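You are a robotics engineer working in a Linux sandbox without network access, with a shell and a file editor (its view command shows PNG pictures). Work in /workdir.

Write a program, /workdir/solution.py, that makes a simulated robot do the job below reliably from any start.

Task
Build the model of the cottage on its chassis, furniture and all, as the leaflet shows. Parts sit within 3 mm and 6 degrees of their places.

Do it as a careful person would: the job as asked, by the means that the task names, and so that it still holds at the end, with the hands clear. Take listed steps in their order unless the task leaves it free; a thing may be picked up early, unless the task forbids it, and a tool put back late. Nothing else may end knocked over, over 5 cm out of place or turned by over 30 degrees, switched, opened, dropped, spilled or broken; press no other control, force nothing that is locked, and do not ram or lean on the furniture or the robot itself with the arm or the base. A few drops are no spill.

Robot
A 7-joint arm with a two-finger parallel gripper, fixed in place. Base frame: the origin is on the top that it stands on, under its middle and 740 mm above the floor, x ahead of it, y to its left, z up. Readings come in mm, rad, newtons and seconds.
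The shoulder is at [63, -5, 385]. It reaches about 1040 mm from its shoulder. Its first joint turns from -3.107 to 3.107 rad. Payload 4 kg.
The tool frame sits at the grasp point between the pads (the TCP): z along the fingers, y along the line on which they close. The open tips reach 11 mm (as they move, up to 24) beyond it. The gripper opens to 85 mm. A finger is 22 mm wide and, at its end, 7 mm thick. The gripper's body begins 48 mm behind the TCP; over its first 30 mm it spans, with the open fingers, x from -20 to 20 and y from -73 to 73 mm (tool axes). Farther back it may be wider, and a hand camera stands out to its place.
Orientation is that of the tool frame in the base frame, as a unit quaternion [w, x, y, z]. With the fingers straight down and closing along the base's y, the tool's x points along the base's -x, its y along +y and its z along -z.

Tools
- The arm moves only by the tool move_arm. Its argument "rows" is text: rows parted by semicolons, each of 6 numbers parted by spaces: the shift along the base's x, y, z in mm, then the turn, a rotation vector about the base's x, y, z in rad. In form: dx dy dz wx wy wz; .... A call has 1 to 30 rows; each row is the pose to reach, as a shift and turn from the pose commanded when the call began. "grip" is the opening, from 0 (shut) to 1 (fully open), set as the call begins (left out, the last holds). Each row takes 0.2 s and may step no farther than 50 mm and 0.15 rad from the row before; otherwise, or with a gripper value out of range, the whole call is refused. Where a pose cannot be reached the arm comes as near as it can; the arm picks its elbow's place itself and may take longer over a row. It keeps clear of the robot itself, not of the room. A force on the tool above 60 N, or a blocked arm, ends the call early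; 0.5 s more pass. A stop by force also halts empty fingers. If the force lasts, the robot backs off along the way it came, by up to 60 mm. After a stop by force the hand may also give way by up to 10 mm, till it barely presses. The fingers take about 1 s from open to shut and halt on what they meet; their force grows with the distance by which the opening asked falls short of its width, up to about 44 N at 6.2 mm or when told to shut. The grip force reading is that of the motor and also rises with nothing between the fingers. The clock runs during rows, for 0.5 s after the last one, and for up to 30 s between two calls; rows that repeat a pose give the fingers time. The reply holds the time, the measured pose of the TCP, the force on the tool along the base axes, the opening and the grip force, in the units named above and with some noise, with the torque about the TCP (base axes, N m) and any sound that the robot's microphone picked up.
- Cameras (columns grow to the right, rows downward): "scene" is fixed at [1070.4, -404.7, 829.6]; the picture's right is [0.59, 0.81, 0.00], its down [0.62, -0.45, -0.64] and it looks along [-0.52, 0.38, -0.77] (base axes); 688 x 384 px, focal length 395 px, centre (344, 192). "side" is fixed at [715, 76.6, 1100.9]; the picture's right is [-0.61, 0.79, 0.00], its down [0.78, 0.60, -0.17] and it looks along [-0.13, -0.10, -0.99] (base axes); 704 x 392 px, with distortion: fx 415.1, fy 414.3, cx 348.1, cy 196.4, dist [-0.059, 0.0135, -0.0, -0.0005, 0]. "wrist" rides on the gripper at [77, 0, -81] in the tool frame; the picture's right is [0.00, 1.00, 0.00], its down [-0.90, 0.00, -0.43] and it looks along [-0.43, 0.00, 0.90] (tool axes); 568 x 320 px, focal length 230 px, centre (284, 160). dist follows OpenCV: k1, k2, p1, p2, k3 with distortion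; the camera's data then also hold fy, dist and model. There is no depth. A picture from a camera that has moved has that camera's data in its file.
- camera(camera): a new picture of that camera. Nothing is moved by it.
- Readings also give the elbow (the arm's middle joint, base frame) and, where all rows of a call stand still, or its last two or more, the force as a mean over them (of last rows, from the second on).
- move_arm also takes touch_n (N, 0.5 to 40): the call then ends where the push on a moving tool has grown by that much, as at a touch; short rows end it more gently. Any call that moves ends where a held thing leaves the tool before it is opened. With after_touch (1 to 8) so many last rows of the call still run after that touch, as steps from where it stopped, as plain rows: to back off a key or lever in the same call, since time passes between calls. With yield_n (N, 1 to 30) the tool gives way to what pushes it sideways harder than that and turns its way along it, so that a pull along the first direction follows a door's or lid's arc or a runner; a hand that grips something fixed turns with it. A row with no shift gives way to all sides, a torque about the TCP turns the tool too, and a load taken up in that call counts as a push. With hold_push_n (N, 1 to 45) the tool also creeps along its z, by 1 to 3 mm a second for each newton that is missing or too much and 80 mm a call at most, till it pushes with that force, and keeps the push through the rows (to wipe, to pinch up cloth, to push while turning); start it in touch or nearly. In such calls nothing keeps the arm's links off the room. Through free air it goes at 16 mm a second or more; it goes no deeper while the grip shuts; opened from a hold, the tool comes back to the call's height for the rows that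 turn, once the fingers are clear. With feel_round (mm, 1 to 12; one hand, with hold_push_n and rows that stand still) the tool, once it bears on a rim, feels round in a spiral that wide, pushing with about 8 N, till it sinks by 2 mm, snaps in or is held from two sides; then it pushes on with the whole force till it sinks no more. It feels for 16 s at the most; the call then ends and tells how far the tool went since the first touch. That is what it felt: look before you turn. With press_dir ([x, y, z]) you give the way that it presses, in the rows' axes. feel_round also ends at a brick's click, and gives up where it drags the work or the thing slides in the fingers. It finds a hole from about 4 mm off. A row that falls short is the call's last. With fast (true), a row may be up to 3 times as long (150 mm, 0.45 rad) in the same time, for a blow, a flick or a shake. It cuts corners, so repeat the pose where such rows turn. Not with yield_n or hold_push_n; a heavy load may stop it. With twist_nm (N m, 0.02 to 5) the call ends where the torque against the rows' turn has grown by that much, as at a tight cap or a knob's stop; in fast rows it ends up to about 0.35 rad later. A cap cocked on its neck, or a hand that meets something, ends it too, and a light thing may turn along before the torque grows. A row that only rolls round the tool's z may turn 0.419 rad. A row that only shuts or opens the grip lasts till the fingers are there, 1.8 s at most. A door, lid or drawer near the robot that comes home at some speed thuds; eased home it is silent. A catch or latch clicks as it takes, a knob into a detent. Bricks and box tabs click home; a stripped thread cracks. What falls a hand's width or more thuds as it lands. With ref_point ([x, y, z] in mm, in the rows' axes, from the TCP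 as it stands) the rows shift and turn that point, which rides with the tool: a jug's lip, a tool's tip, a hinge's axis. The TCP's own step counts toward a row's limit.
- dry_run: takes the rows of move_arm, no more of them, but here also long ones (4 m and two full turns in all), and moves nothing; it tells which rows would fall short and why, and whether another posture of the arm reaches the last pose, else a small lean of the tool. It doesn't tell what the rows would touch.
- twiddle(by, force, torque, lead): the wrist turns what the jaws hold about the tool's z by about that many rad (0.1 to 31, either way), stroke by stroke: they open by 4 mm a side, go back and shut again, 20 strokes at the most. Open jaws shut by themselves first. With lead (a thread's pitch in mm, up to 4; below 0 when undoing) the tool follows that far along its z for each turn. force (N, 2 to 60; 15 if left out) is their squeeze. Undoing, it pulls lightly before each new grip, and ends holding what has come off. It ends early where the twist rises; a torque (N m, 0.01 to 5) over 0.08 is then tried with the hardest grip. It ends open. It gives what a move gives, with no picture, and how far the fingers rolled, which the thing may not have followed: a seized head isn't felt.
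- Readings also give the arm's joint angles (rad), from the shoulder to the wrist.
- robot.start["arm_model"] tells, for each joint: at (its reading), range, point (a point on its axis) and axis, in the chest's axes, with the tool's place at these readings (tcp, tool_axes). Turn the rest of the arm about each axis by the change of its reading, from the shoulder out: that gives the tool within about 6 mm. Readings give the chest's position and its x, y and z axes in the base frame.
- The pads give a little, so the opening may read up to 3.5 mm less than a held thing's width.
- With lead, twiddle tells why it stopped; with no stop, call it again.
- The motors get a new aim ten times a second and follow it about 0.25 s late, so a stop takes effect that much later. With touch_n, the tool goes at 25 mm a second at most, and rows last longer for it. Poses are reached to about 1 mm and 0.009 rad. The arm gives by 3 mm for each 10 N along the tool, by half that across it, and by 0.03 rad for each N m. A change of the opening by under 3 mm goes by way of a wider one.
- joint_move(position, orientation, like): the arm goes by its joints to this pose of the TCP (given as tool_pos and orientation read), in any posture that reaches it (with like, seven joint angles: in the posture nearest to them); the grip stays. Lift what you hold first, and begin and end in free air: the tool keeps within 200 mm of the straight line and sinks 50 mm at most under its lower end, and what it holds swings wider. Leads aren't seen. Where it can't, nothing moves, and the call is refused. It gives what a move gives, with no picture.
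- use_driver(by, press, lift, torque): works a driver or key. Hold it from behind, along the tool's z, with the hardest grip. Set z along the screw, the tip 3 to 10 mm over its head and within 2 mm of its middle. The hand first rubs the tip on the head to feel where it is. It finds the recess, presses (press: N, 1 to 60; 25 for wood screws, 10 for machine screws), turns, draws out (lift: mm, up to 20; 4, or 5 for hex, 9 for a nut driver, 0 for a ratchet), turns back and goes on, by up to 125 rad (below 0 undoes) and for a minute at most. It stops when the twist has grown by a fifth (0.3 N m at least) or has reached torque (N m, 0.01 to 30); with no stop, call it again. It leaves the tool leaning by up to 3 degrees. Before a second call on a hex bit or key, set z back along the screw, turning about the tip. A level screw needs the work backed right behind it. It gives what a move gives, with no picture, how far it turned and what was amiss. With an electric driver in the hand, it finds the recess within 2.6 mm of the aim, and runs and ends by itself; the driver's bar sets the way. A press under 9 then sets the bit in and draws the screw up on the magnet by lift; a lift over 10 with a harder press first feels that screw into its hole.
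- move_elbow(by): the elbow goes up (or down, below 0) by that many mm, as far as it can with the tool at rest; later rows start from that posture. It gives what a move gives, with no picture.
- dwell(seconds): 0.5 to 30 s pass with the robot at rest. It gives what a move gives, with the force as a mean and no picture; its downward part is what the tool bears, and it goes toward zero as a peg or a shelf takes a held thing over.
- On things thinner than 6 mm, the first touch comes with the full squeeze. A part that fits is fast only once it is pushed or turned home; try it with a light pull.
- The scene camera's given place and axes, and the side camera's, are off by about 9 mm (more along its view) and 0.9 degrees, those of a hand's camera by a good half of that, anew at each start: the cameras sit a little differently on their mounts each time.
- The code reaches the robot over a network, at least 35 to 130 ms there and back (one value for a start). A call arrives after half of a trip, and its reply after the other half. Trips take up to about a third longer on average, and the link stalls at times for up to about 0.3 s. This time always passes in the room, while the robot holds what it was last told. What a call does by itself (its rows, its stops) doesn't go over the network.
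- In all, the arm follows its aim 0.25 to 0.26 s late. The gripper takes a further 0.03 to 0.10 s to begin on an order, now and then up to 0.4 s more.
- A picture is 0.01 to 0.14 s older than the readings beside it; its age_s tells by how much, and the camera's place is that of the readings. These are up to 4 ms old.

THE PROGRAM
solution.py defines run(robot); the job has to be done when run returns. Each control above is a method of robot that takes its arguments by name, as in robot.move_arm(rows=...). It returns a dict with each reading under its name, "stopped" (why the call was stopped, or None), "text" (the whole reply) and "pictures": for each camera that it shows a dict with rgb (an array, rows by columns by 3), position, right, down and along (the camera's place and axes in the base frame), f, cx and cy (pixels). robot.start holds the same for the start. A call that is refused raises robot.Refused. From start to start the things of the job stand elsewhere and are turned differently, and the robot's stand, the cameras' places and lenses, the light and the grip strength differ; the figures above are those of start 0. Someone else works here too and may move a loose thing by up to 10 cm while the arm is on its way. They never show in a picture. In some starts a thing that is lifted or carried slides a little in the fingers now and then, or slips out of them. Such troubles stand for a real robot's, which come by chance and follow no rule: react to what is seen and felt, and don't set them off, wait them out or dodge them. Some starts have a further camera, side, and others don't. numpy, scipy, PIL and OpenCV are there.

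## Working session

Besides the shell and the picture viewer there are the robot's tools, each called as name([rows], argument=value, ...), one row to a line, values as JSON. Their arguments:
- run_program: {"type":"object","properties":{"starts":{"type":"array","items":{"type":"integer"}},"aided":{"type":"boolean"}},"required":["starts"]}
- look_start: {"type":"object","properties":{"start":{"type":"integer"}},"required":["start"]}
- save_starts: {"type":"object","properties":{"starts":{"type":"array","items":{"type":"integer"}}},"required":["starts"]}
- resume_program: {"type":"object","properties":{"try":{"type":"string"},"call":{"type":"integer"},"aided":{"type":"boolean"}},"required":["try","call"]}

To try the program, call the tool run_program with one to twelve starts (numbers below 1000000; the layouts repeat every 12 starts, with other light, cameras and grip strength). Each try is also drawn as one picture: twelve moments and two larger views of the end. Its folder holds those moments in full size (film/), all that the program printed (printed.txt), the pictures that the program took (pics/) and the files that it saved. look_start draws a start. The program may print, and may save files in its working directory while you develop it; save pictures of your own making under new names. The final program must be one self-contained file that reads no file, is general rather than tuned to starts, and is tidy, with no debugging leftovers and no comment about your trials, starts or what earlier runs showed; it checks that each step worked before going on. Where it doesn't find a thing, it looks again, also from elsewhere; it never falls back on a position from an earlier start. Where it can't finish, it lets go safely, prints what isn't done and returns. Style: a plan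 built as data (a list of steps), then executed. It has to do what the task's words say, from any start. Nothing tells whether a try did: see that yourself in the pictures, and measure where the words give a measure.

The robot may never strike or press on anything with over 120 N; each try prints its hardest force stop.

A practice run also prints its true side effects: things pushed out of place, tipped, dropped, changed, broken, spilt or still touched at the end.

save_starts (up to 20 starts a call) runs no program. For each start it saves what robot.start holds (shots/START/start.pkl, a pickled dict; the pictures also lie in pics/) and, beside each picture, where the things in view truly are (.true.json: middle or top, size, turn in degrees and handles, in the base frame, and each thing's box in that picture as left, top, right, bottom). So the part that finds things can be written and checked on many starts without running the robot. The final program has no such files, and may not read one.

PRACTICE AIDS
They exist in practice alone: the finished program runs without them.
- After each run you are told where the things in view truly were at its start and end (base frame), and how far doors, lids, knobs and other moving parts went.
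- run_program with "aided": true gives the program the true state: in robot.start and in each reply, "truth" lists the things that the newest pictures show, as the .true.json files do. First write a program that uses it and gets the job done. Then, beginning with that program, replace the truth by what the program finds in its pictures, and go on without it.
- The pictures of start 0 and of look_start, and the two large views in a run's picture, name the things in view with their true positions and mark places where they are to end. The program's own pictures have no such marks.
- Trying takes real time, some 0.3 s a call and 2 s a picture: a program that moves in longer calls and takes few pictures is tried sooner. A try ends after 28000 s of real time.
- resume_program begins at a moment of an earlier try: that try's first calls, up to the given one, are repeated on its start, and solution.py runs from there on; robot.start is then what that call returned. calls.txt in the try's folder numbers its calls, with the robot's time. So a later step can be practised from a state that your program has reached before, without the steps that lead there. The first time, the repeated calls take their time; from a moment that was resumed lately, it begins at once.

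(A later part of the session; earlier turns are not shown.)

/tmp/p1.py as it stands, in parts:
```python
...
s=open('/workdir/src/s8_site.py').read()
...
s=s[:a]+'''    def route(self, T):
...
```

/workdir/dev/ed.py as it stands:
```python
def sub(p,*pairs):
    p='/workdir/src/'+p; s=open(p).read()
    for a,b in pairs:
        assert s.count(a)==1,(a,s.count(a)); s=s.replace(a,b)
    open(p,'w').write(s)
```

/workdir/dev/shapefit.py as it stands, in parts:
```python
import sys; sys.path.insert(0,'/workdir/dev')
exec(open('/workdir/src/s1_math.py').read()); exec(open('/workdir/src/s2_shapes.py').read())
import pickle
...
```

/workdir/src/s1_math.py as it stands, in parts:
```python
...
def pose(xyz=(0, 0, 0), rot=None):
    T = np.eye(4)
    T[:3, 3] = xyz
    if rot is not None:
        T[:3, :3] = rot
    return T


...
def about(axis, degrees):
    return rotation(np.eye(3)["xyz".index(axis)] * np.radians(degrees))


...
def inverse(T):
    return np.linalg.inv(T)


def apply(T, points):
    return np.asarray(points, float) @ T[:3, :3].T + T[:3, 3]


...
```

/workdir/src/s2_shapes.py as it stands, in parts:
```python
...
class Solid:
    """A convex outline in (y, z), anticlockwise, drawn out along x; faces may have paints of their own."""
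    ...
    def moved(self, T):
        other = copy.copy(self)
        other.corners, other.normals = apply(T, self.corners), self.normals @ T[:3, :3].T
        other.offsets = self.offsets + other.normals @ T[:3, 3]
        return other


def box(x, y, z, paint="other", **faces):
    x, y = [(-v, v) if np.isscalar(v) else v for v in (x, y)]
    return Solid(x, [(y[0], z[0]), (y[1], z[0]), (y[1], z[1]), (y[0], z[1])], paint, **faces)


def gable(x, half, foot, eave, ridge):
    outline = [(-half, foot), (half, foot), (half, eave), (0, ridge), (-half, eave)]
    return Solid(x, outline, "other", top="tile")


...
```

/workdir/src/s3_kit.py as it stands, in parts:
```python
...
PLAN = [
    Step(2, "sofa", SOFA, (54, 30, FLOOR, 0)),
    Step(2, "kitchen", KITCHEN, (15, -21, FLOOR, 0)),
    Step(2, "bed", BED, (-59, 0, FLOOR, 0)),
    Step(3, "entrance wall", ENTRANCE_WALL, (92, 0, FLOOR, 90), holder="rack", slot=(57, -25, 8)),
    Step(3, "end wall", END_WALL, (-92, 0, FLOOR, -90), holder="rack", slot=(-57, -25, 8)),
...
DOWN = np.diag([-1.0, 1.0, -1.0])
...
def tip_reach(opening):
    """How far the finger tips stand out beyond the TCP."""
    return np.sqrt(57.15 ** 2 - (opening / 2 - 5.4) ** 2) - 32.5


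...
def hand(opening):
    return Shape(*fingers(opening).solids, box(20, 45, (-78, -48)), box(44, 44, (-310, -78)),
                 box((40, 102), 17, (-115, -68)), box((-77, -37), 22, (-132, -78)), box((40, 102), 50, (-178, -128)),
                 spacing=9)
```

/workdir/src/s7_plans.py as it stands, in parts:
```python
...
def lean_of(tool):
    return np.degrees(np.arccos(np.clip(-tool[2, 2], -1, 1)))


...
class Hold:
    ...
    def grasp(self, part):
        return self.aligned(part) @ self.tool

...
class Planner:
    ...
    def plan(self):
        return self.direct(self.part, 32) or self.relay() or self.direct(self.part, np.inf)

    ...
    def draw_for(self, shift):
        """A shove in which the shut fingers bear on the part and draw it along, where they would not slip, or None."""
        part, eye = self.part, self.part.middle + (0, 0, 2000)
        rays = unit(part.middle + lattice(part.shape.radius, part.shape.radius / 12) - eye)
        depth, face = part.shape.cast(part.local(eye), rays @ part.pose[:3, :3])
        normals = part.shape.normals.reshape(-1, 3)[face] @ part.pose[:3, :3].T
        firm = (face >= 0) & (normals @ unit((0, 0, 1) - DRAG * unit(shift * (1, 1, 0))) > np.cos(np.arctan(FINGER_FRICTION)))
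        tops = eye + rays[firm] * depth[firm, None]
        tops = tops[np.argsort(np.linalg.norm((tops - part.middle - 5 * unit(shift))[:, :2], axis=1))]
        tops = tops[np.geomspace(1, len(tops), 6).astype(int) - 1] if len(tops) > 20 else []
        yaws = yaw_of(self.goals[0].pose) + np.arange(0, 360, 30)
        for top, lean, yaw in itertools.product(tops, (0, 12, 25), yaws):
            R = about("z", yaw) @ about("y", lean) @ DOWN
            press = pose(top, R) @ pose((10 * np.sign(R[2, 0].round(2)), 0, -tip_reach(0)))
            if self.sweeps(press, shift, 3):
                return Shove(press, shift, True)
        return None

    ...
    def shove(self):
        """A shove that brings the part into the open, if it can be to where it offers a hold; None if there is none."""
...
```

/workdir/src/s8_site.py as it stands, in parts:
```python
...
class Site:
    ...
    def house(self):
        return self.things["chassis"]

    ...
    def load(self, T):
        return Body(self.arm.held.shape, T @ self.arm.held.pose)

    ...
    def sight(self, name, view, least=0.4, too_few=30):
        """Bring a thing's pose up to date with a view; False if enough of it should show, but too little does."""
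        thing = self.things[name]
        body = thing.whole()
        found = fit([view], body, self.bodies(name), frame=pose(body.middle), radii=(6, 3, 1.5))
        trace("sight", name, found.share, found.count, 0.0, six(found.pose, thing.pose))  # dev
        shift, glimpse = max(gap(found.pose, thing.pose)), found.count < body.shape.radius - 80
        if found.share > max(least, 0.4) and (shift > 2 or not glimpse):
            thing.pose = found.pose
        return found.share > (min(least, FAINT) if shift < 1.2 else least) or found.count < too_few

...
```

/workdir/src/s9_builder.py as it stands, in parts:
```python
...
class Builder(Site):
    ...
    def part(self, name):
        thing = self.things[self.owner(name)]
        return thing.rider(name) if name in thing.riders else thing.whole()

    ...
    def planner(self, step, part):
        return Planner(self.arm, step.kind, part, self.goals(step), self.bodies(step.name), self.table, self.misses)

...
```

```bash
cd /workdir && cat > /tmp/e.py <<'E'
exec(open('/workdir/dev/ed.py').read())
sub('s2_shapes.py',
('''def gable(''','''def drum(radius, z):
    """An eight-sided solid round the z axis."""
    corners = [about("z", 22.5 + 45 * k)[:2, 0] * radius / np.cos(np.pi / 8) for k in range(8)]
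    return Solid(z, corners, "other").moved(pose(rot=about("y", -90)))


def gable('''))
sub('s3_kit.py',('box(44, 44, (-310, -78))','drum(44, (-310, -78))'))
sub('s7_plans.py',
('''        for top, lean, yaw in itertools.product(tops, (0, 12, 25), yaws):
            R = about("z", yaw) @ about("y", lean) @ DOWN
            press = pose(top, R) @ pose((10 * np.sign(R[2, 0].round(2)), 0, -tip_reach(0)))
''','''        stances = [("y", 0, 0), ("y", 12, 10), ("y", 25, 10), ("y", 0, 8), ("x", 12, 0), ("y", -12, -10), ("y", -25, -10),
                   ("x", -22, 8), ("y", 38, 10)]
        for top, (axis, lean, aside), yaw in itertools.product(tops, stances, yaws):
            R = about("z", yaw) @ about(axis, lean) @ DOWN
            press = pose(top, R) @ pose((aside, 5 * np.sign(R[2, 1].round(2)), -tip_reach(0)))
'''))
sub('s8_site.py',
('''(shift > 2 or not glimpse):''','''not glimpse:'''))
E
python /tmp/e.py; python - <<'E'
exec(open('/workdir/dev/lib.py').read())
print((about("y",12)@DOWN)[2,0], drum(44,(-310,-78)).corners[[0,1,8]])
E
cat > /tmp/t.py <<'E'
exec(open('/workdir/dev/ld.py').read())
S={s.name:s for s in PLAN}
for run,n,name in (('029_start204',360,'post 4'),('029_start206',524,'post 1')):
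    site,step,st=load(run,n); step=S[name]; part=site.part(step.name); pl=site.planner(step,part); H=site.house.pose
    t=time.time(); c=pl.plan(); s=None if c else pl.shove()
    print(run,c and (c.to,lean_of(c.hold.grasp(part))),s and (s.bearing,s.shift@H[:3,:3],apply(inverse(H),s.start[:3,3]),lean_of(s.start)),time.time()-t)
E
(python /tmp/t.py; timeout 200 python dev/mc.py "post 1,post 2,post 3,post 4" 1 80 7,12) & timeout 280 python dev/mc.py "post 1,post 2,post 3,post 4" 1 80 34,35,25; wait
```

```text
0.20791169081775934 [[ -18.23   44.   -310.  ]
 [ -44.     18.23 -310.  ]
 [ -18.23   44.    -78.  ]]
029_start204 None (True, array([   6.28, -179.89,    0.  ]), array([119.46, -10.73,  80.39]), np.float64(0.0)) 2.169295072555542
029_start206 None (True, array([ 0.7 , 19.99,  0.  ]), array([162.21,  94.02,  35.94]), np.float64(11.999999999999988)) 1.6738967895507812
25 204 post 2 shove [134. -58.  21.] [-1.  -0.2  0. ] r 354 [ -60. -104.] 5
7 207 post 4 shove [173.  45.  21.] [-0.1  1.   0. ] r 250 [  70. -144.] 4
34 213 post 3 shove [93. 71. 21.] [-1.   0.1  0. ] r 302 [-157.   33.] 4
12 208 post 1 FAIL [ 253. -178.   23.] [1.  0.2 0. ] r 727  5
[(('post', 'FAIL'), 1), (('post', 'shove'), 1)]
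35 213 post 4 FAIL [137.  50.  51.] [-0.2 -1.   0. ] r 265 [-14. -14.] 45
[(('post', 'FAIL'), 1), (('post', 'shove'), 2)]
```

```bash
cd /workdir && ls && wc -l src/*.py && cat src/s9_builder.py
```

```text
bak
dev
pics
runs
shots
solution.py
src
start0
trace.txt
    90 src/s1_math.py
   179 src/s2_shapes.py
   168 src/s3_kit.py
   201 src/s4_vision.py
   243 src/s5_search.py
   192 src/s5b_fallen.py
   166 src/s6_arm.py
   416 src/s7_plans.py
   332 src/s8_site.py
   372 src/s9_builder.py
  2359 total

# ---------------------------------------------------------------- building

DOWNWARD = [0, 0, -1]
ATTEMPTS = 22
ROUNDS = 3
HOME = 1.8
TAPS = [radius * about("z", yaw)[:, 0] for radius, angle in ((0, 360), (1.2, 60), (2.3, 30), (0, 360))
        for yaw in range(0, 360, angle)]


def went_in(heights, depth):
    """Whether the last of the heights at which a part has stopped lies inside a place of this depth."""
    return heights[-1] < depth - 4 or max(heights) - heights[-1] > depth - 2


def seated(body, goal):
    """Whether a part is at its goal pose: down all round, and neither aside nor askew."""
    rise = (apply(body.pose, body.shape.corners) - apply(goal, body.shape.corners))[:, 2]
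    aside = np.linalg.norm((body.middle - apply(goal, body.shape.middle))[:2])
    return rise.mean() < 2 and rise.max() < 3.5 and aside < 2.7 and gap(body.pose, goal)[1] < 5


class Builder(Site):
    """Carries out the steps of the plan."""

    def __init__(self, robot):
        super().__init__(robot)
        self.misses = []

    def owner(self, name):
        """The name of the thing that a part stands in, or its own."""
        return next((key for key, thing in self.things.items() if name in thing.riders), name)

    def part(self, name):
        thing = self.things[self.owner(name)]
        return thing.rider(name) if name in thing.riders else thing.whole()

    def goals(self, step):
        return [Body(step.kind.shape, T) for T in twins(self.house.pose @ flat(*step.place), step.kind.symmetry)]

    def planner(self, step, part):
        return Planner(self.arm, step.kind, part, self.goals(step), self.bodies(step.name), self.table, self.misses)

    def in_place(self, step):
        """Whether a loose part turns out to sit in its place; then it counts as built in."""
        for goal in self.goals(step):
            if seated(self.part(step.name), goal.pose):
                del self.things[step.name]
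                self.house.riders[step.name] = Body(goal.shape, inverse(self.house.pose) @ goal.pose)
                return True
        return False

    def approach(self, step):
        """Hover over the part as it is now seen; gives the carry planned for it, or None if there is no hold to be had."""
        for _ in range(4):
            before = self.part(step.name)
            carry = self.planner(step, before).plan()
            if not carry:
                return None
            trace("plan", lean_of(carry.hold.grasp(before)), lean_of(carry.goal @ carry.hold.tool), carry.hold.width, carry.hold.skew, carry.lift[-1], carry.to, carry.goal[2, 2])  # dev
            self.arm.set_fingers(carry.hold.wide)
            self.travel(backed(carry.hold.grasp(before), HOVER))
            if not self.sight(self.owner(step.name), self.look()):
                self.relocate(self.owner(step.name))
                if max(gap(self.part(step.name).pose, before.pose)) < 4:
                    self.travel(backed(carry.hold.grasp(before), HOVER))
            if max(gap(self.part(step.name).pose, before.pose)) < 4:
                return carry
        raise Trouble("it does not stay where it is seen")

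    def lose(self, step, last):
        """Strike a part from the things whose place is known."""
        owner, self.arm.lost = self.owner(step.name), last
        if owner == step.name:
            del self.things[owner]
        else:
            del self.things[owner].riders[step.name]
            self.things[owner].symmetry = 1

    def take(self, step, carry):
        """Grip the part and lift it free."""
        arm, hold, owner, part = self.arm, carry.hold, self.owner(step.name), self.part(step.name)
        grasp = hold.grasp(part)
        for T in (backed(grasp, 28), grasp):
            if not arm.go(T, touch_n=8):
                break
            arm.settle()
        if gap(arm.now, grasp)[0] < 4:
            arm.set_fingers(0)
        trace("grip", six(arm.now, grasp), arm.opening, hold.width)  # dev
        if abs(arm.opening - hold.width) > 3.5:
            arm.set_fingers(hold.wide)
            arm.go(backed(arm.aim, HOVER), step=15)
            self.relocate(owner)
            if max(gap(self.part(step.name).pose, part.pose)) < 2.5:
                self.misses.append(grasp)
                if len(self.misses) % 2 == 0:
                    self.lose(step, part.pose)
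            raise Trouble("the fingers did not close on it")
        self.hold, arm.held_width = hold, arm.opening
        arm.held = Body(part.shape, hold.centred(inverse(arm.now) @ hold.aligned(part)))
        self.lose(step, part.pose)
        first, *later = [shifted(arm.aim, by) for by in carry.lift]
        if not arm.follow(line(arm.aim, first, 5) + through(first, *later)):
            raise Trouble("it does not come free")

    def tool_for(self, T, rise=0.0, shift=(0, 0, 0)):
        """The tool pose that puts the held part at a pose, or above and beside it (along the chassis' axes)."""
        return shifted(raised(T, rise), self.house.pose[:3, :3] @ shift) @ inverse(self.arm.held.pose)

    def height_over(self, T):
        return self.load(self.arm.now).pose[2, 3] - T[2, 3]

    def let_go(self):
        arm = self.arm
        arm.held = None
        arm.follow([arm.aim] * 2, opening=self.hold.loose)
        arm.go(backed(arm.aim, HOVER), step=15)
        arm.settle(8)

    def put_down(self, step, stop):
        """Stand the held part on the table; where it touches early, a light push sets it level."""
        arm = self.arm
        self.travel(self.tool_for(stop, 45))
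        self.look()
        arm.settle()
        arm.follow(line(arm.aim, self.tool_for(stop, 14), 8) + line(self.tool_for(stop, 14), self.tool_for(stop, -4), 2), touch_n=4)
        trace("put", six(self.load(arm.now).pose, stop), bool(arm.reply["stopped"]))  # dev
        if self.height_over(stop) > 20:
            arm.go(raised(arm.aim, 40))
            raise Trouble("something is in the way on the table")
        if self.height_over(stop) > 2 and stop[2, 2] > 0.99:
            arm.follow([arm.aim] * 4, hold_push_n=10, press_dir=DOWNWARD)
            trace("put pressed", six(self.load(arm.now).pose, stop))  # dev
        self.things[step.name] = Thing(step.kind.shape, stop, step.kind.symmetry)
        self.let_go()

    def set_aside(self, step):
        """Stand the held part on the table, or else where it was taken, so that it can be looked at and taken afresh."""
        stop = self.planner(step, self.load(self.arm.now)).stop_for(self.hold)
        stop = self.arm.lost if stop is None else stop
        self.put_down(step, stop)
        self.lose(step, stop)

    def line_up(self, step, place):
        """Bring the held part to just above its place, by sight of both; gives the pose that it is to go down to."""
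        arm, house, shape = self.arm, self.house, step.kind.shape
        low = step.depth + 12
        high = max(house.whole().shape.high[2] + 24 - Body(shape, place).bounds[0][2], low + 5)
        for _ in range(3):
            before = house.pose
            self.travel(self.tool_for(house.pose @ place, high, np.add(step.aside, step.peek)))
            if not self.sight("chassis", from_above := self.look()):
                self.relocate("chassis")
                if not self.planner(step, self.load(arm.now)).room_to_leave(Body(shape, house.pose @ place), self.hold):
                    raise Trouble("this hold no longer suits its place")
                if max(gap(house.pose, before)) > 3:
                    continue
                self.travel(self.tool_for(house.pose @ place, high, step.aside))
            over, near = [self.tool_for(house.pose @ place, rise, step.aside) for rise in (high, low)]
            arm.go(over)
            if arm.go(near, touch_n=8) and self.sight("chassis", from_near := self.look(), 0.2, 60):
                goal = house.pose @ place
                if step.socket:
                    found = fit([from_above, from_near], Body(step.socket, goal), slack=(3, 3, 0, 0, 0, 0.3))
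                    trace("socket", found.share, found.count, six(found.pose, goal))  # dev
                    goal = found.pose if found.share > FAINT else goal
                arm.go(self.tool_for(goal, low - 2))
                return goal
            trace("TROUBLE no way down")  # dev
            arm.go(over, step=15)
        raise Trouble("the way down to its place is not clear")

    def lower(self, goal):
        """Lower the held part toward a pose till it touches; gives how far it then is above that pose."""
        self.arm.settle()
        self.arm.follow(line(self.arm.aim, self.tool_for(goal, -2), 2), touch_n=4)
        trace("down", six(self.load(self.arm.now).pose, goal), bool(self.arm.reply["stopped"]))  # dev
        return self.height_over(goal)

    def push_home(self, goal, **options):
        self.arm.follow([self.arm.aim] * 4, hold_push_n=12, press_dir=DOWNWARD, **options)
        trace("push", six(self.load(self.arm.now).pose, goal), self.arm.reply["text"].split("\n")[-1][-130:] if options else "")  # dev
        return self.height_over(goal)

    def feel_in(self, goal, depth):
        """Lower the part into its place, and feel for that where it stops short; False if it stays on the rim."""
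        first = self.lower(goal)
        last = self.push_home(goal, feel_round=2.5) if first > HOME else self.push_home(goal)
        return went_in([first, last], depth)

    def tap_in(self, goal, depth):
        """Like feel_in, but by touching down here and there: feeling would drag a base that has play, or swivel a tall part."""
        heights = []
        for shift in TAPS:
            aim = shifted(goal, self.house.pose[:3, :3] @ shift)
            if heights:
                self.arm.go(raised(self.arm.aim, depth), self.tool_for(aim, max(heights[-1], 4) + depth), step=10)
            heights.append(self.lower(aim))
            if went_in(heights, depth):
                if heights[-1] > HOME:
                    self.push_home(aim)
                return True
        return False

    def inspect(self, step, place):
        """Look at the part that was let go, from above and from the side, and note whether it sits in its place."""
        shape, views = self.things.pop(step.name).shape, [self.look()]
        self.house.riders[step.name] = Body(shape, place)
        self.sight("chassis", views[0])
        goal, others = self.house.pose @ place, self.bodies(step.name)
        centre = goal @ pose(shape.middle)
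        starts = [(0, 0), (5, 0), (step.depth, 0)] + ([(5, 4), (5, -4)] if shape.high[0] > 40 else [])
        starts = [raised(centre @ pose(rot=about("y", tilt)), rise) @ pose(-shape.middle) for rise, tilt in starts]
        for yaws, enough in (((90, 65, 115, 270, 245, 295), 0.45), ((30, 150, 210, 330), 0.3)):
            views += self.look_at(apply(centre, (0, 0, 0.6 * shape.middle[2])), 250, yaw_of(goal) + np.array(yaws), 20)
            fits = [fit(views, Body(shape, T), others, (1, 1, 3, 2, 3, 1.5), centre) for T in starts]
            best = max(fits, key=lambda found: found.share + 0.08 * seated(Body(shape, found.pose), goal))
            trace("sits", np.array([f.share for f in fits]), best.count, six(best.pose, goal), seated(Body(shape, best.pose), goal), len(views), "true", truth_off(Body(shape, goal), goal))  # dev
            if best.share > enough * step.kind.clarity and seated(Body(shape, best.pose), goal):
                return
        self.lose(step, goal)
        if best.share > 0.7:
            self.things[step.name] = Thing(shape, best.pose, step.kind.symmetry)
        raise Trouble("it does not sit in its place")

    def insert(self, step, place):
        """Set the held part into a place on the chassis, and let go of it."""
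        seat = self.feel_in if place[2, 3] < DECK else self.tap_in
        if not seat(self.line_up(step, place), step.depth):
            self.arm.go(raised(self.arm.aim, 20), shifted(raised(self.arm.aim, 25), self.house.pose[:3, :3] @ step.aside), step=5)
            raise Trouble("it does not go into its place")
        self.things[step.name] = Thing(step.kind.shape, self.house.pose @ place, step.kind.symmetry)
        self.let_go()

    def draw(self, shove):
        """Feel for the top of a part, and draw it along with a light push on it."""
        arm, above = self.arm, raised(shove.start, 6)
        arm.follow(line(arm.aim, above, 4) + line(above, raised(shove.start, -4), 2), touch_n=3)
        trace("pressed", arm.now[:3, 3] - shove.start[:3, 3], bool(arm.reply["stopped"]))  # dev
        for aim in line(shove.start, shifted(shove.start, shove.shift), 25):
            start = arm.aim
            free = arm.follow([start] * 2 + line(start, at_height(aim, start[2, 3]), 5), hold_push_n=6, press_dir=DOWNWARD)
            trace("dragged", arm.now[:3, 3] - shove.start[:3, 3], np.array(arm.reply["ft_force"]), arm.reply["stopped"])  # dev
            if not free or np.hypot(*arm.reply["ft_force"][:2]) > 12 or start[2, 3] - arm.now[2, 3] > 14:
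                break

    def shove(self, step):
        """Slide a part that offers no hold into the open, with the shut fingers."""
        arm, part = self.arm, self.part(step.name)
        shove = self.planner(step, part).shove()
        if shove is None:
            keep_state(self, step.name, None)  # dev
            raise Stuck("there is no way to take hold of it")
        trace("shove", shove.bearing, shove.start[:3, 3], lean_of(shove.start), shove.shift)  # dev
        self.misses.append(flat(*part.middle[:2], 0, np.degrees(np.arctan2(*shove.shift[1::-1]))))
        arm.set_fingers(0)
        self.travel(backed(shove.start, HOVER))
        if arm.go(backed(shove.start, 15), touch_n=4):
            arm.settle()
            if shove.bearing:
                self.draw(shove)
            elif arm.go(shove.start, step=4, touch_n=4):
                arm.go(shifted(shove.start, shove.shift), step=5, touch_n=8)
                trace("pushed", arm.now[:3, 3] - shove.start[:3, 3], arm.reply["stopped"])  # dev
        self.lose(step, shifted(part.pose, (arm.now - shove.start)[:3, 3] * (1, 1, 0)))
        arm.go(backed(arm.aim, 20), step=5)

    def move(self, step):
        """Bring the part one stage on: into its place, to a stop from which that is easier, or into the open."""
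        carry = self.approach(step)
        if not carry:
            return self.shove(step)
        place = inverse(self.house.pose) @ carry.goal
        self.take(step, carry)
        if carry.to == "table":
            self.put_down(step, carry.goal)
        else:
            self.insert(step, place)
        if carry.to == "place":
            self.inspect(step, place)

    def recover(self, step):
        """Find a part that has slipped from the fingers; it may have fallen right into its place."""
        arm = self.arm
        trace("FALLEN", arm.now[:3, 3])  # dev
        arm.go(backed(arm.aim, 40), step=15)
        arm.go(arm.lifted(arm.aim, 200), step=20, opening=FULL_OPENING)
        self.find_fallen(step.name, Thing(step.kind.shape, arm.lost, step.kind.symmetry))

    def carry_out(self, step):
        """Bring one part into its place, from whatever state the last attempt has left it in."""
        trace("=====", step.name, self.arm.reply["time_s"], time.process_time())  # dev
        self.misses = []
        for _ in range(ATTEMPTS):
            checkpoint(self, step)  # dev
            try:
                if self.arm.held:
                    self.set_aside(step)
                elif self.owner(step.name) not in self.things:
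                    self.recover(step)
                elif not self.in_place(step):
                    self.move(step)
            except Stuck:
                raise
            except (Trouble, ValueError, self.arm.robot.Refused) as trouble:
                print(f"{step.name}: {trouble}; trying again")
                trace("TROUBLE", trouble)  # dev
                if not isinstance(trouble, Trouble): import traceback; trace("TROUBLE CRASH", traceback.format_exc()[-600:].replace("\n", "|"))  # dev
                if "nowhere" in str(trouble): return give_up(self, step)  # dev
            except Exception: import traceback; trace("TROUBLE CRASH", traceback.format_exc()[-600:].replace("\n", "|")); return give_up(self, step)  # dev
            if self.owner(step.name) == "chassis":
                return
        return give_up(self, step)  # dev
        raise Trouble(f"the {step.name} would not go into its place")

    def take_stock(self):
        """Find the chassis, the leaflet and the parts; a search that is cut short is begun again."""
        for search_for in (self.find_chassis, self.find_leaflet, self.find_parts):
            for attempt in range(1, ROUNDS + 1):
                try:
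                    search_for()
                    break
                except (Trouble, self.arm.robot.Refused) as trouble:
                    trace("TROUBLE", trouble)  # dev
                    if attempt == ROUNDS:
                        raise
                    print(f"{trouble}; looking again")

    def build(self, left):
        """Work off a list of steps; a part that is stuck waits for the others of its stage, and is then looked at anew."""
        put_off = collections.Counter()
        while left:
            step = left[0]
            if put_off[step.name]:
                self.lose(step, self.part(step.name).pose)
            try:
                self.carry_out(step)
            except Stuck as trouble:
                trace("TROUBLE", trouble)  # dev
                put_off[step.name] += 1
                if put_off[step.name] == ROUNDS - 1: give_up(self, left.pop(0)); continue  # dev
                if put_off[step.name] == ROUNDS:
                    raise Trouble(f"{step.name}: {trouble}") from None
                left.insert(sum(other.stage == step.stage for other in left), step)
            left.pop(0)

    def withdraw(self):
        """Lower anything still held until it bears on something, let go of it, and raise the hand clear."""
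        arm = self.arm
        with contextlib.suppress(Trouble):
            if arm.held:
                arm.go(raised(arm.aim, -self.load(arm.aim).bounds[0][2] - 3), step=10, touch_n=4)
                self.let_go()
        arm.go(arm.lifted(arm.aim, SAFE_HEIGHT))


def run(robot):
    global REC  # dev
    robot = REC = Recorder(robot)  # dev
    watchdog(95)  # dev
    builder, left = Builder(robot), list(PLAN)
    try:
        left = resume(builder) or left  # dev
        if RESUME: builder.find_chassis = builder.find_leaflet = builder.find_parts = lambda: None  # dev
        builder.take_stock()
        builder.build(left)
    except (Trouble, ValueError, robot.Refused) as trouble:
        print(f"Stopped: {trouble}. Not in place: {', '.join(step.name for step in left)}.")
    builder.withdraw()
    trace("END", len(left), builder.arm.reply["time_s"], time.process_time())  # dev
```

```bash
cd /workdir && cat dev/build.py && cat src/s8_site.py
```

```text
import sys,glob
final='final' in sys.argv
text=''.join(open(f).read()+'\n' for f in sorted(glob.glob('/workdir/src/s*.py')))
if final: text=''.join(l for l in text.splitlines(True) if not l.rstrip().endswith('# dev'))
else: text+=open('/workdir/dev/rec.py').read().replace('@DROPS@',sys.argv[1] if len(sys.argv)>1 else '0, 0, 0').replace('@RESUME@',repr((sys.argv[2],int(sys.argv[3]))) if len(sys.argv)>2 else 'None').replace('@STEPS@',sys.argv[4] if len(sys.argv)>4 else '99')
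text=text.rstrip()+'\n'
compile(text,'solution.py','exec'); open('/workdir/solution.py','w').write(text); print(len(text.splitlines()),'lines')

# ---------------------------------------------------------------- getting about and keeping track

FAINT, FAIR, SURE = 0.3, 0.5, 0.8
SAFE_HEIGHT = 320.0
LOAD_HEIGHT = 44.0
UNCALIBRATED = (15, 15, 8, 1, 1, 3)


def vantage(target, yaw, tilt, distance):
    """The tool pose from which the hand's camera looks at a point."""
    R = about("z", yaw) @ about("y", -tilt) @ DOWN
    return pose(target - R @ MOUNT[:3, 2] * distance - R @ MOUNT[:3, 3], R)


def eye_of(T):
    return (T @ MOUNT)[:3, 3]


def in_sight(T, points):
    """Which points the hand's camera shows well from a tool pose, past the fingers."""
    q = apply(inverse(T @ MOUNT), points)
    across, down = np.abs(q[:, 0]) / q[:, 2].clip(1), q[:, 1] / q[:, 2].clip(1)
    return (across < 1.12) & (np.abs(down) < 0.58) & ((down < 0.1) | (across < 0.2)) & (np.linalg.norm(q, axis=1) < 460)


def glimpse_chassis(view, area):
    """The best fit of the chassis in one view of a camera that is not yet calibrated."""
    hints = outlines([Canvas(view, CHASSIS)], CHASSIS, np.eye(4), area, 1, 3)
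    fits = [fit([view], Body(CHASSIS, T), slack=UNCALIBRATED, radii=(8, 5, 3, 2)) for _, T in hints]
    return max(fits, key=lambda found: found.share)


class Site:
    """The things on the table as last seen, and the arm that moves among them, no lower than least_height."""

    def __init__(self, robot):
        self.arm = Arm(robot)
        self.things = {"robot": Thing(ROBOT_STAND, np.eye(4))}
        self.least_height = SAFE_HEIGHT - 40
        self.table = None
        self.hold = None

    @property
    def house(self):
        return self.things["chassis"]

    @property
    def bench(self):
        return Area(self.house.pose, (-600, 640), (-340, 220))

    def bodies(self, *without):
        return [body for name, thing in self.things.items() if name not in without for body in thing.pieces(*without)]

    def load(self, T):
        return Body(self.arm.held.shape, T @ self.arm.held.pose)

    def movers(self, T):
        return [Body(hand(round(self.arm.opening)), T)] + ([self.load(T)] if self.arm.held else [])

    def route(self, T):
        """Poses that lead to a tool pose over what stands on the table; a load goes slowly, and no higher than it must."""
        arm, bodies = self.arm, self.bodies()
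        least, margin, step = (LOAD_HEIGHT, 26, 20) if arm.held else (self.least_height, 20, 40)
        way = [arm.aim, *arm.swing(T, step)]
        if arm.held:
            way[1:-1] = [at_height(P, min(arm.aim[2, 3], T[2, 3])) for P in way[1:-1]]

        def clear_height(P):
            P = arm.lifted(P, P[2, 3] + least - room(self.movers(P), []))
            while P[2, 3] < 440 and room(self.movers(P), bodies) < margin:
                P = arm.lifted(P, P[2, 3] + 10)
            return P[2, 3]
        needs, index = np.array([clear_height(P) for P in way]), np.arange(len(way))
        heights = (needs - step * (np.abs(index - index[:, None]) - 1).clip(0)).max(1)
        way = [arm.lifted(P, height) for P, height in zip(way, heights)]
        return through(arm.aim, way[0], step=step) + way[1:] + through(way[-1], T, step=step) + [T] * 2

    def fly(self, T, mind_posture=False):
        """Follow the route to a tool pose, in short legs where a lean swings the elbow aside; False if the joints hinder it."""
        arm, way = self.arm, self.route(T)
        leg = 5 if max(map(lean_of, way)) > 28 else len(way)
        for first in range(0, len(way), leg):
            arm.raise_elbow()
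            if mind_posture and arm.twisted:
                return False
            arrived = arm.follow(way[first:first + leg])
            if arm.reply["stopped"]:
                raise Trouble("the arm was held up on its way")
            if not arrived and max(gap(arm.now, way[first:first + leg][-1])) > 30:
                return False
        return arrived or max(gap(arm.now, T)) < 8

    def untwist(self):
        """Bring the joints back into their plain posture; high up and with the wrist nearly straight, that takes little room."""
        arm = self.arm
        trace("wrist", arm.angles)  # dev
        x, y, _ = (self.house.pose if "chassis" in self.things else arm.aim)[:3, 3] - arm.shoulder
        bearing, roll = np.arctan2(y, x), np.copysign(np.pi / 2, arm.angles[6] * np.cos(arm.angles[4]))
        straight, *upright = [arm.unpolar([np.degrees(bearing), radius, 420, 0, lean, np.degrees(roll)])
                              for radius, lean in ((350, -0.65), (450, 0), (560, 0))]
        for start in [straight] * arm.wrist_over + [arm.lifted(arm.aim, SAFE_HEIGHT + 40), *upright]:
            self.fly(start)
            arm.raise_elbow()
            if arm.now[2, 3] > SAFE_HEIGHT and arm.take_posture(straight, np.array([bearing, 0.15, 0, 1.86, 0, 0.5, roll])):
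                break
        trace("wrist", arm.angles)  # dev

    def travel(self, T):
        """Go to a tool pose with the arm in a good posture."""
        if not self.fly(T, mind_posture=True):
            self.untwist()
            if not self.fly(T):
                raise Trouble("the arm does not reach there")
        self.arm.settle(8)

    def look(self):
        """A view from the hand; a held part that has slid between the pads is followed in it."""
        view = self.arm.look()
        if "leaflet" in self.things:
            view.cover(self.things["leaflet"].whole())
        if self.arm.held:
            slid = follow_slide(view, self.load(view.carrier))
            if slid is not None:
                trace("SLID", six(slid, self.load(view.carrier).pose))  # dev
                self.arm.held = Body(self.arm.held.shape, self.hold.centred(inverse(view.carrier) @ slid))
            view.cover(self.load(view.carrier))
        return view

    def look_at(self, target, distance, yaws=range(0, 360, 30), tilt=0):
        """A list with one view of a point, from the handiest of these headings; empty if none is open."""
        arm, bodies = self.arm, self.bodies()
        spots = [(vantage(target, yaw, other, distance), abs(other - tilt)) for other in (0, 20, -20, 35) for yaw in yaws]
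        spots = [(len(arm.swing(T)) + 2 * off, T) for T, off in spots
                 if arm.reaches(T) and abs(arm.polar(T)[5]) < 165]
        screens = [body for body in bodies if body.distance(target[None])[0] > 1]
        for _, T in sorted(spots, key=lambda spot: spot[0]):
            if room(self.movers(T), bodies) > 25 and not any(body.hides(eye_of(T), target[None])[0] for body in screens):
                self.travel(T)
                return [self.look()]
        return []

    def look_round(self, spot, distance, count):
        """Views from several sides of what lies at a spot, or above it on whatever is known to stand there."""
        column = spot * (1, 1, 0) + np.array([(x, y, z) for x, y, _ in lattice(10, 10) for z in range(15, 170, 5)])
        taken = np.any([body.distance(column) < 0 for body in self.bodies("robot", "leaflet")], axis=0)
        target = np.r_[spot[:2], max(column[taken, 2].max(initial=15) + 10, spot[2])]
        first = yaw_of(self.arm.aim[:3, :3] @ DOWN)
        return [view for yaw in np.linspace(first, first + 360, count, endpoint=False)
                for view in self.look_at(target, distance, yaw + np.array([0, 20, -20, 40, -40]), 10)]

    def survey(self, area, height=230):
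        """Views that together show an area twice over, as far as it can be seen."""
        arm, bodies, points = self.arm, self.bodies(), area.points(40, 15)
        points = points[np.linalg.norm(points - arm.shoulder * (1, 1, 0), axis=1) < 920]
        spots = [self.house.pose @ pose((x, y, height), about("z", yaw) @ about("y", -tilt) @ DOWN) for x, y, yaw, tilt
                 in itertools.product(range(-500, 601, 100), range(-300, 61, 90), range(0, 360, 45), (0, 15))]
        spots = [T for T in spots if arm.reaches(T) and abs(arm.polar(T)[5]) < 165]
        eyes, shown = np.array([eye_of(T) for T in spots]), np.array([in_sight(T, points) for T in spots])
        need, chosen, views = np.full(len(points), 2), [], []
        while len(chosen) < 10 and (gains := shown @ (need * (need + 1) / 2)).max() >= 8:
            best = gains.argmax()
            if room(self.movers(spots[best]), bodies) > 25:
                chosen.append(spots[best])
                hidden = np.any([body.hides(eyes[best], points) for body in bodies], axis=0)
                need = np.maximum(need - (shown[best] & ~hidden), 0)
                shown[np.linalg.norm(eyes - eyes[best], axis=1) < 100] = False
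            shown[best] = False
        while chosen:
            self.travel(chosen.pop(int(np.argmin([len(arm.swing(T)) for T in chosen]))))
            views.append(self.look())
        return views

    def locate(self, name, thing, area, views):
        """Find a thing in an area, with closer looks at the best matches while there is doubt; False if not there."""
        shape, others, fair = thing.whole().shape, self.bodies(name), FAINT if name == "chassis" else FAIR
        finds = search(views, shape, area, others, thing.symmetry)
        for turn in (0, 180, 90, None) if finds else ():
            best = max(finds, key=lambda find: find.score)
            rival = max((find.score for find in finds
                         if max(gap(nearest_twin(find.pose, thing.symmetry, best.pose), best.pose)) > 12), default=0)
            trace("locate", name, best.paints, best.edges, rival, best.pose[:3, 3], yaw_of(best.pose), len(views))  # dev
            if best.edges > fair and best.score > (rival + 0.05 if turn is None else max(rival + 0.2, SURE)):
                thing.pose = nearest_twin(best.pose, thing.symmetry, thing.pose)
                self.things[name] = thing
                return True
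            if turn is not None:
                middle = apply(best.pose, shape.middle)
                views += self.look_at(middle, 200 + shape.radius, yaw_of(views[-1].carrier) + turn + np.arange(-60, 61, 30))
                finds = [find for find in finds if np.linalg.norm(apply(find.pose, shape.middle) - middle) > 30]
                finds += search(views, shape, around(middle, 30), others, thing.symmetry) or [Find(best.pose, 0, 0)]
        return False

    def relocate(self, name):
        """Find a thing that a view did not show where it was: by a better look, close by, then all over the bench."""
        thing = self.things[name]
        body = thing.whole()
        if any(self.sight(name, view, 0.55, 0) for view in self.look_at(body.middle, 200 + body.shape.radius)):
            return
        near = around(body.middle, 150)
        if thing.pose[2, 2] > 0.999 and thing.pose[2, 3] < 1 and self.locate(name, thing, near, self.survey(near, 250)):
            return
        if name in HOLDERS or name == "chassis":
            if not self.locate(name, thing, self.bench, self.survey(self.bench, 290)):
                raise Trouble(f"the {name} is nowhere to be seen")
        else:
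            self.find_fallen(name, thing)

    def tiles_round(self, spot):
        """The middles of those pieces of the table that adjoin a square round a spot, the nearest first."""
        tiles = [spot + by + lattice(120, 20) for by in lattice(240, 240) if by.any()]
        tiles = [tile[self.table.within(tile) > 0] for tile in tiles]
        middles = [(tile.min(0) + tile.max(0)) / 2 for tile in tiles if len(tile) > 12]
        return sorted(middles, key=lambda middle: np.linalg.norm(middle - spot) - self.table.within(middle))

    def find_fallen(self, name, thing):
        """Find a part that may lie any way up, from its last known pose outward, till there is a sure match or no place left."""
        self.things.pop(name, None)
        shape, last, others = thing.shape, thing.whole().middle * (1, 1, 0), self.bodies()
        step = next(step for step in PLAN if step.name == name)
        hints = [self.house.pose @ flat(*step.place)]
        hints += [self.things[step.holder].pose @ flat(*step.slot)] if step.holder else []

        def merit(find):
            middle = apply(find.pose, shape.middle)
            unlikely = max(np.linalg.norm((middle - last)[:2]) - 100, 0) / 3000 + (self.table.within(middle) < -5)
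            return min(find.edges + find.paints / 2, 1.25 * find.edges) - find.doubt - unlikely

        views, finds = [], [Find(thing.pose, 0, 0)]
        for spot, reach in [(last, 40), (last, 140), *[(middle, 140) for middle in self.tiles_round(last)]]:
            if reach == 40 or spot is not last:
                first = len(views)
                views += self.look_round(spot, max(290, 240 + shape.radius), 6)
            for find in sorted(search_fallen(views[first:], shape, spot, reach, others, hints), key=merit)[-1:]:
                middle = apply(find.pose, shape.middle)
                trace("fallen", reach, find.paints, find.edges, middle, len(views) - first)  # dev
                known = [merit(other) + 0.05 for other in finds if np.linalg.norm(apply(other.pose, shape.middle) - middle) < 5]
                if merit(find) > max(known + [FAINT * step.kind.clarity]):
                    views += self.look_round(middle, 170 + shape.radius, 3)
                    finds += search_fallen(views[first:], shape, middle, 15, others, [*hints, find.pose])
            best = max(finds, key=merit)
            trace("best", best.paints, best.edges, apply(best.pose, shape.middle), len(views))  # dev
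            if merit(best) > (0.78 if reach == 40 else 0.72):
                break
        if merit(best) < FAIR * step.kind.clarity:
            raise Trouble(f"the {name} is nowhere to be seen")
        near = [find for find in finds if merit(find) > merit(best) - 0.08]
        likely = [find.pose for find in near if find.score > max(other.score for other in near) - 0.06]
        T = min(likely, key=lambda T: sum(gap(nearest_twin(T, thing.symmetry, thing.pose), at_height(thing.pose, T[2, 3]))))
        self.things[name] = Thing(shape, laid_flat(views, Body(shape, T), others), thing.symmetry)
        trace("FOUND", apply(T, shape.middle), lean_of(T @ pose(rot=DOWN)), six(self.things[name].pose, T), "true", truth_off(Body(shape, T), np.eye(4)))  # dev
        keep_state(self, name, last)  # dev

    def sight(self, name, view, least=0.4, too_few=30):
        """Bring a thing's pose up to date with a view; False if enough of it should show, but too little does."""
        thing = self.things[name]
        body = thing.whole()
        found = fit([view], body, self.bodies(name), frame=pose(body.middle), radii=(6, 3, 1.5))
        trace("sight", name, found.share, found.count, 0.0, six(found.pose, thing.pose))  # dev
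        shift, glimpse = max(gap(found.pose, thing.pose)), found.count < body.shape.radius - 80
        if found.share > max(least, 0.4) and not glimpse:
            thing.pose = found.pose
        return found.share > (min(least, FAINT) if shift < 1.2 else least) or found.count < too_few

    def find_chassis(self):
        """Find the chassis and calibrate the hand's camera on it."""
        arm, self.least_height = self.arm, SAFE_HEIGHT - 40
        home = arm.lifted(arm.aim, SAFE_HEIGHT)
        arm.go(home)
        view = arm.look_from_outside()
        for turn in range(0, 420, 60):
            score, hint = outlines([Canvas(view, CHASSIS)], CHASSIS, np.eye(4), around(arm.shoulder, 850), 1, 1)[0]
            trace("hint", score, hint[:3, 3], yaw_of(hint))  # dev
            if score > 0.3 and self.calibrate_at(hint[:3, 3]):
                return
            self.travel(turned(raised(home, 60), turn, home[:3, 3]))
            view = arm.look()
        raise Trouble("the chassis is nowhere to be seen")

    def calibrate_at(self, spot):
        views = self.look_at(spot + (0, 0, DECK), 400)
        fits = [glimpse_chassis(view, around(spot, 160)) for view in views]
        trace("confirm", np.array([found.share for found in fits]))  # dev
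        if not fits or fits[0].share < 0.5:
            return False
        rough, self.least_height = flat(*fits[0].pose[:2, 3], 0, yaw_of(fits[0].pose)), 150
        self.arm.out_of_bounds = [Body(BEHIND_BENCH, rough)]
        for x, yaw, distance in ((-40, 0, 270), (90, 90, 230), (100, 180, 270), (-30, 270, 290)):
            views += self.look_at(apply(rough, (x, 0, DECK)), distance, yaw_of(rough) + yaw + np.array([0, 25, -25]))
        fits += [glimpse_chassis(view, around(apply(rough, CHASSIS.middle), 50)) for view in views[1:]]
        good = [(view, found.pose) for view, found in zip(views, fits) if found.share > 0.65]
        trace("cal", np.array([found.share for found in fits]))  # dev
        self.least_height = SAFE_HEIGHT - 40
        if len(good) >= 4:
            views, guesses = zip(*good)
            found = calibrate(views, CHASSIS, guesses)
            trace("calibrated", found.share, found.pose[:3, 3], yaw_of(found.pose), six(self.arm.lens.mount, MOUNT))  # dev
            if found.share > 0.75:
                self.things["chassis"] = Thing(CHASSIS, found.pose)
                balance(views, found.pose)
                return True
        self.arm.lens.mount, self.arm.out_of_bounds = MOUNT, []
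        return False

    def find_leaflet(self):
        """Find the leaflet behind the chassis; until then the arm travels high enough to pass over it."""
        house = self.house.pose
        for x in (40, -120, 200):
            for view in self.look_at(apply(house, (x, 150, 0)), 480, yaw_of(house) + np.array([90, 60, 120])):
                score, T = match_print(view, [house @ flat(0, 250, 0, yaw) for yaw in range(-30, 31, 6)], lattice(300, 15))
                score, T = match_print(view, [T @ flat(0, 0, 0, yaw) for yaw in range(-6, 7, 2)], lattice(30, 5))
                trace("leaflet", score, (inverse(house) @ T)[:3, 3], yaw_of(inverse(house) @ T))  # dev
                if score > 0.62:
                    self.things["leaflet"], self.least_height = Thing(LEAFLET, T), 105
                    return

    def find_parts(self):
        """Find the loose parts and the holders, the plainest first; those not found are sought again from other heights."""
        waiting = {step.name: Thing(step.kind.shape, np.eye(4), step.kind.symmetry) for step in PLAN}
        for name, (shape, symmetry) in HOLDERS.items():
            riders = {step.name: Body(step.kind.shape, flat(*step.slot)) for step in PLAN if step.holder == name}
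            waiting[name] = Thing(shape, np.eye(4), symmetry, riders)
        missing = SEARCH_ORDER
        for height in (230, 290, 200):
            views = self.survey(self.bench, height)
            missing = [name for name in missing if not self.locate(name, waiting[name], self.bench, views)]
            if not missing:
                break
        else:
            raise Trouble("not found: " + ", ".join(missing))
        kit = self.bodies("robot", "leaflet")
        self.table = Table(Area(self.house.pose, (-650, 700), (-450, 220)), views, kit, self.bodies(*SEARCH_ORDER, "chassis"))
```

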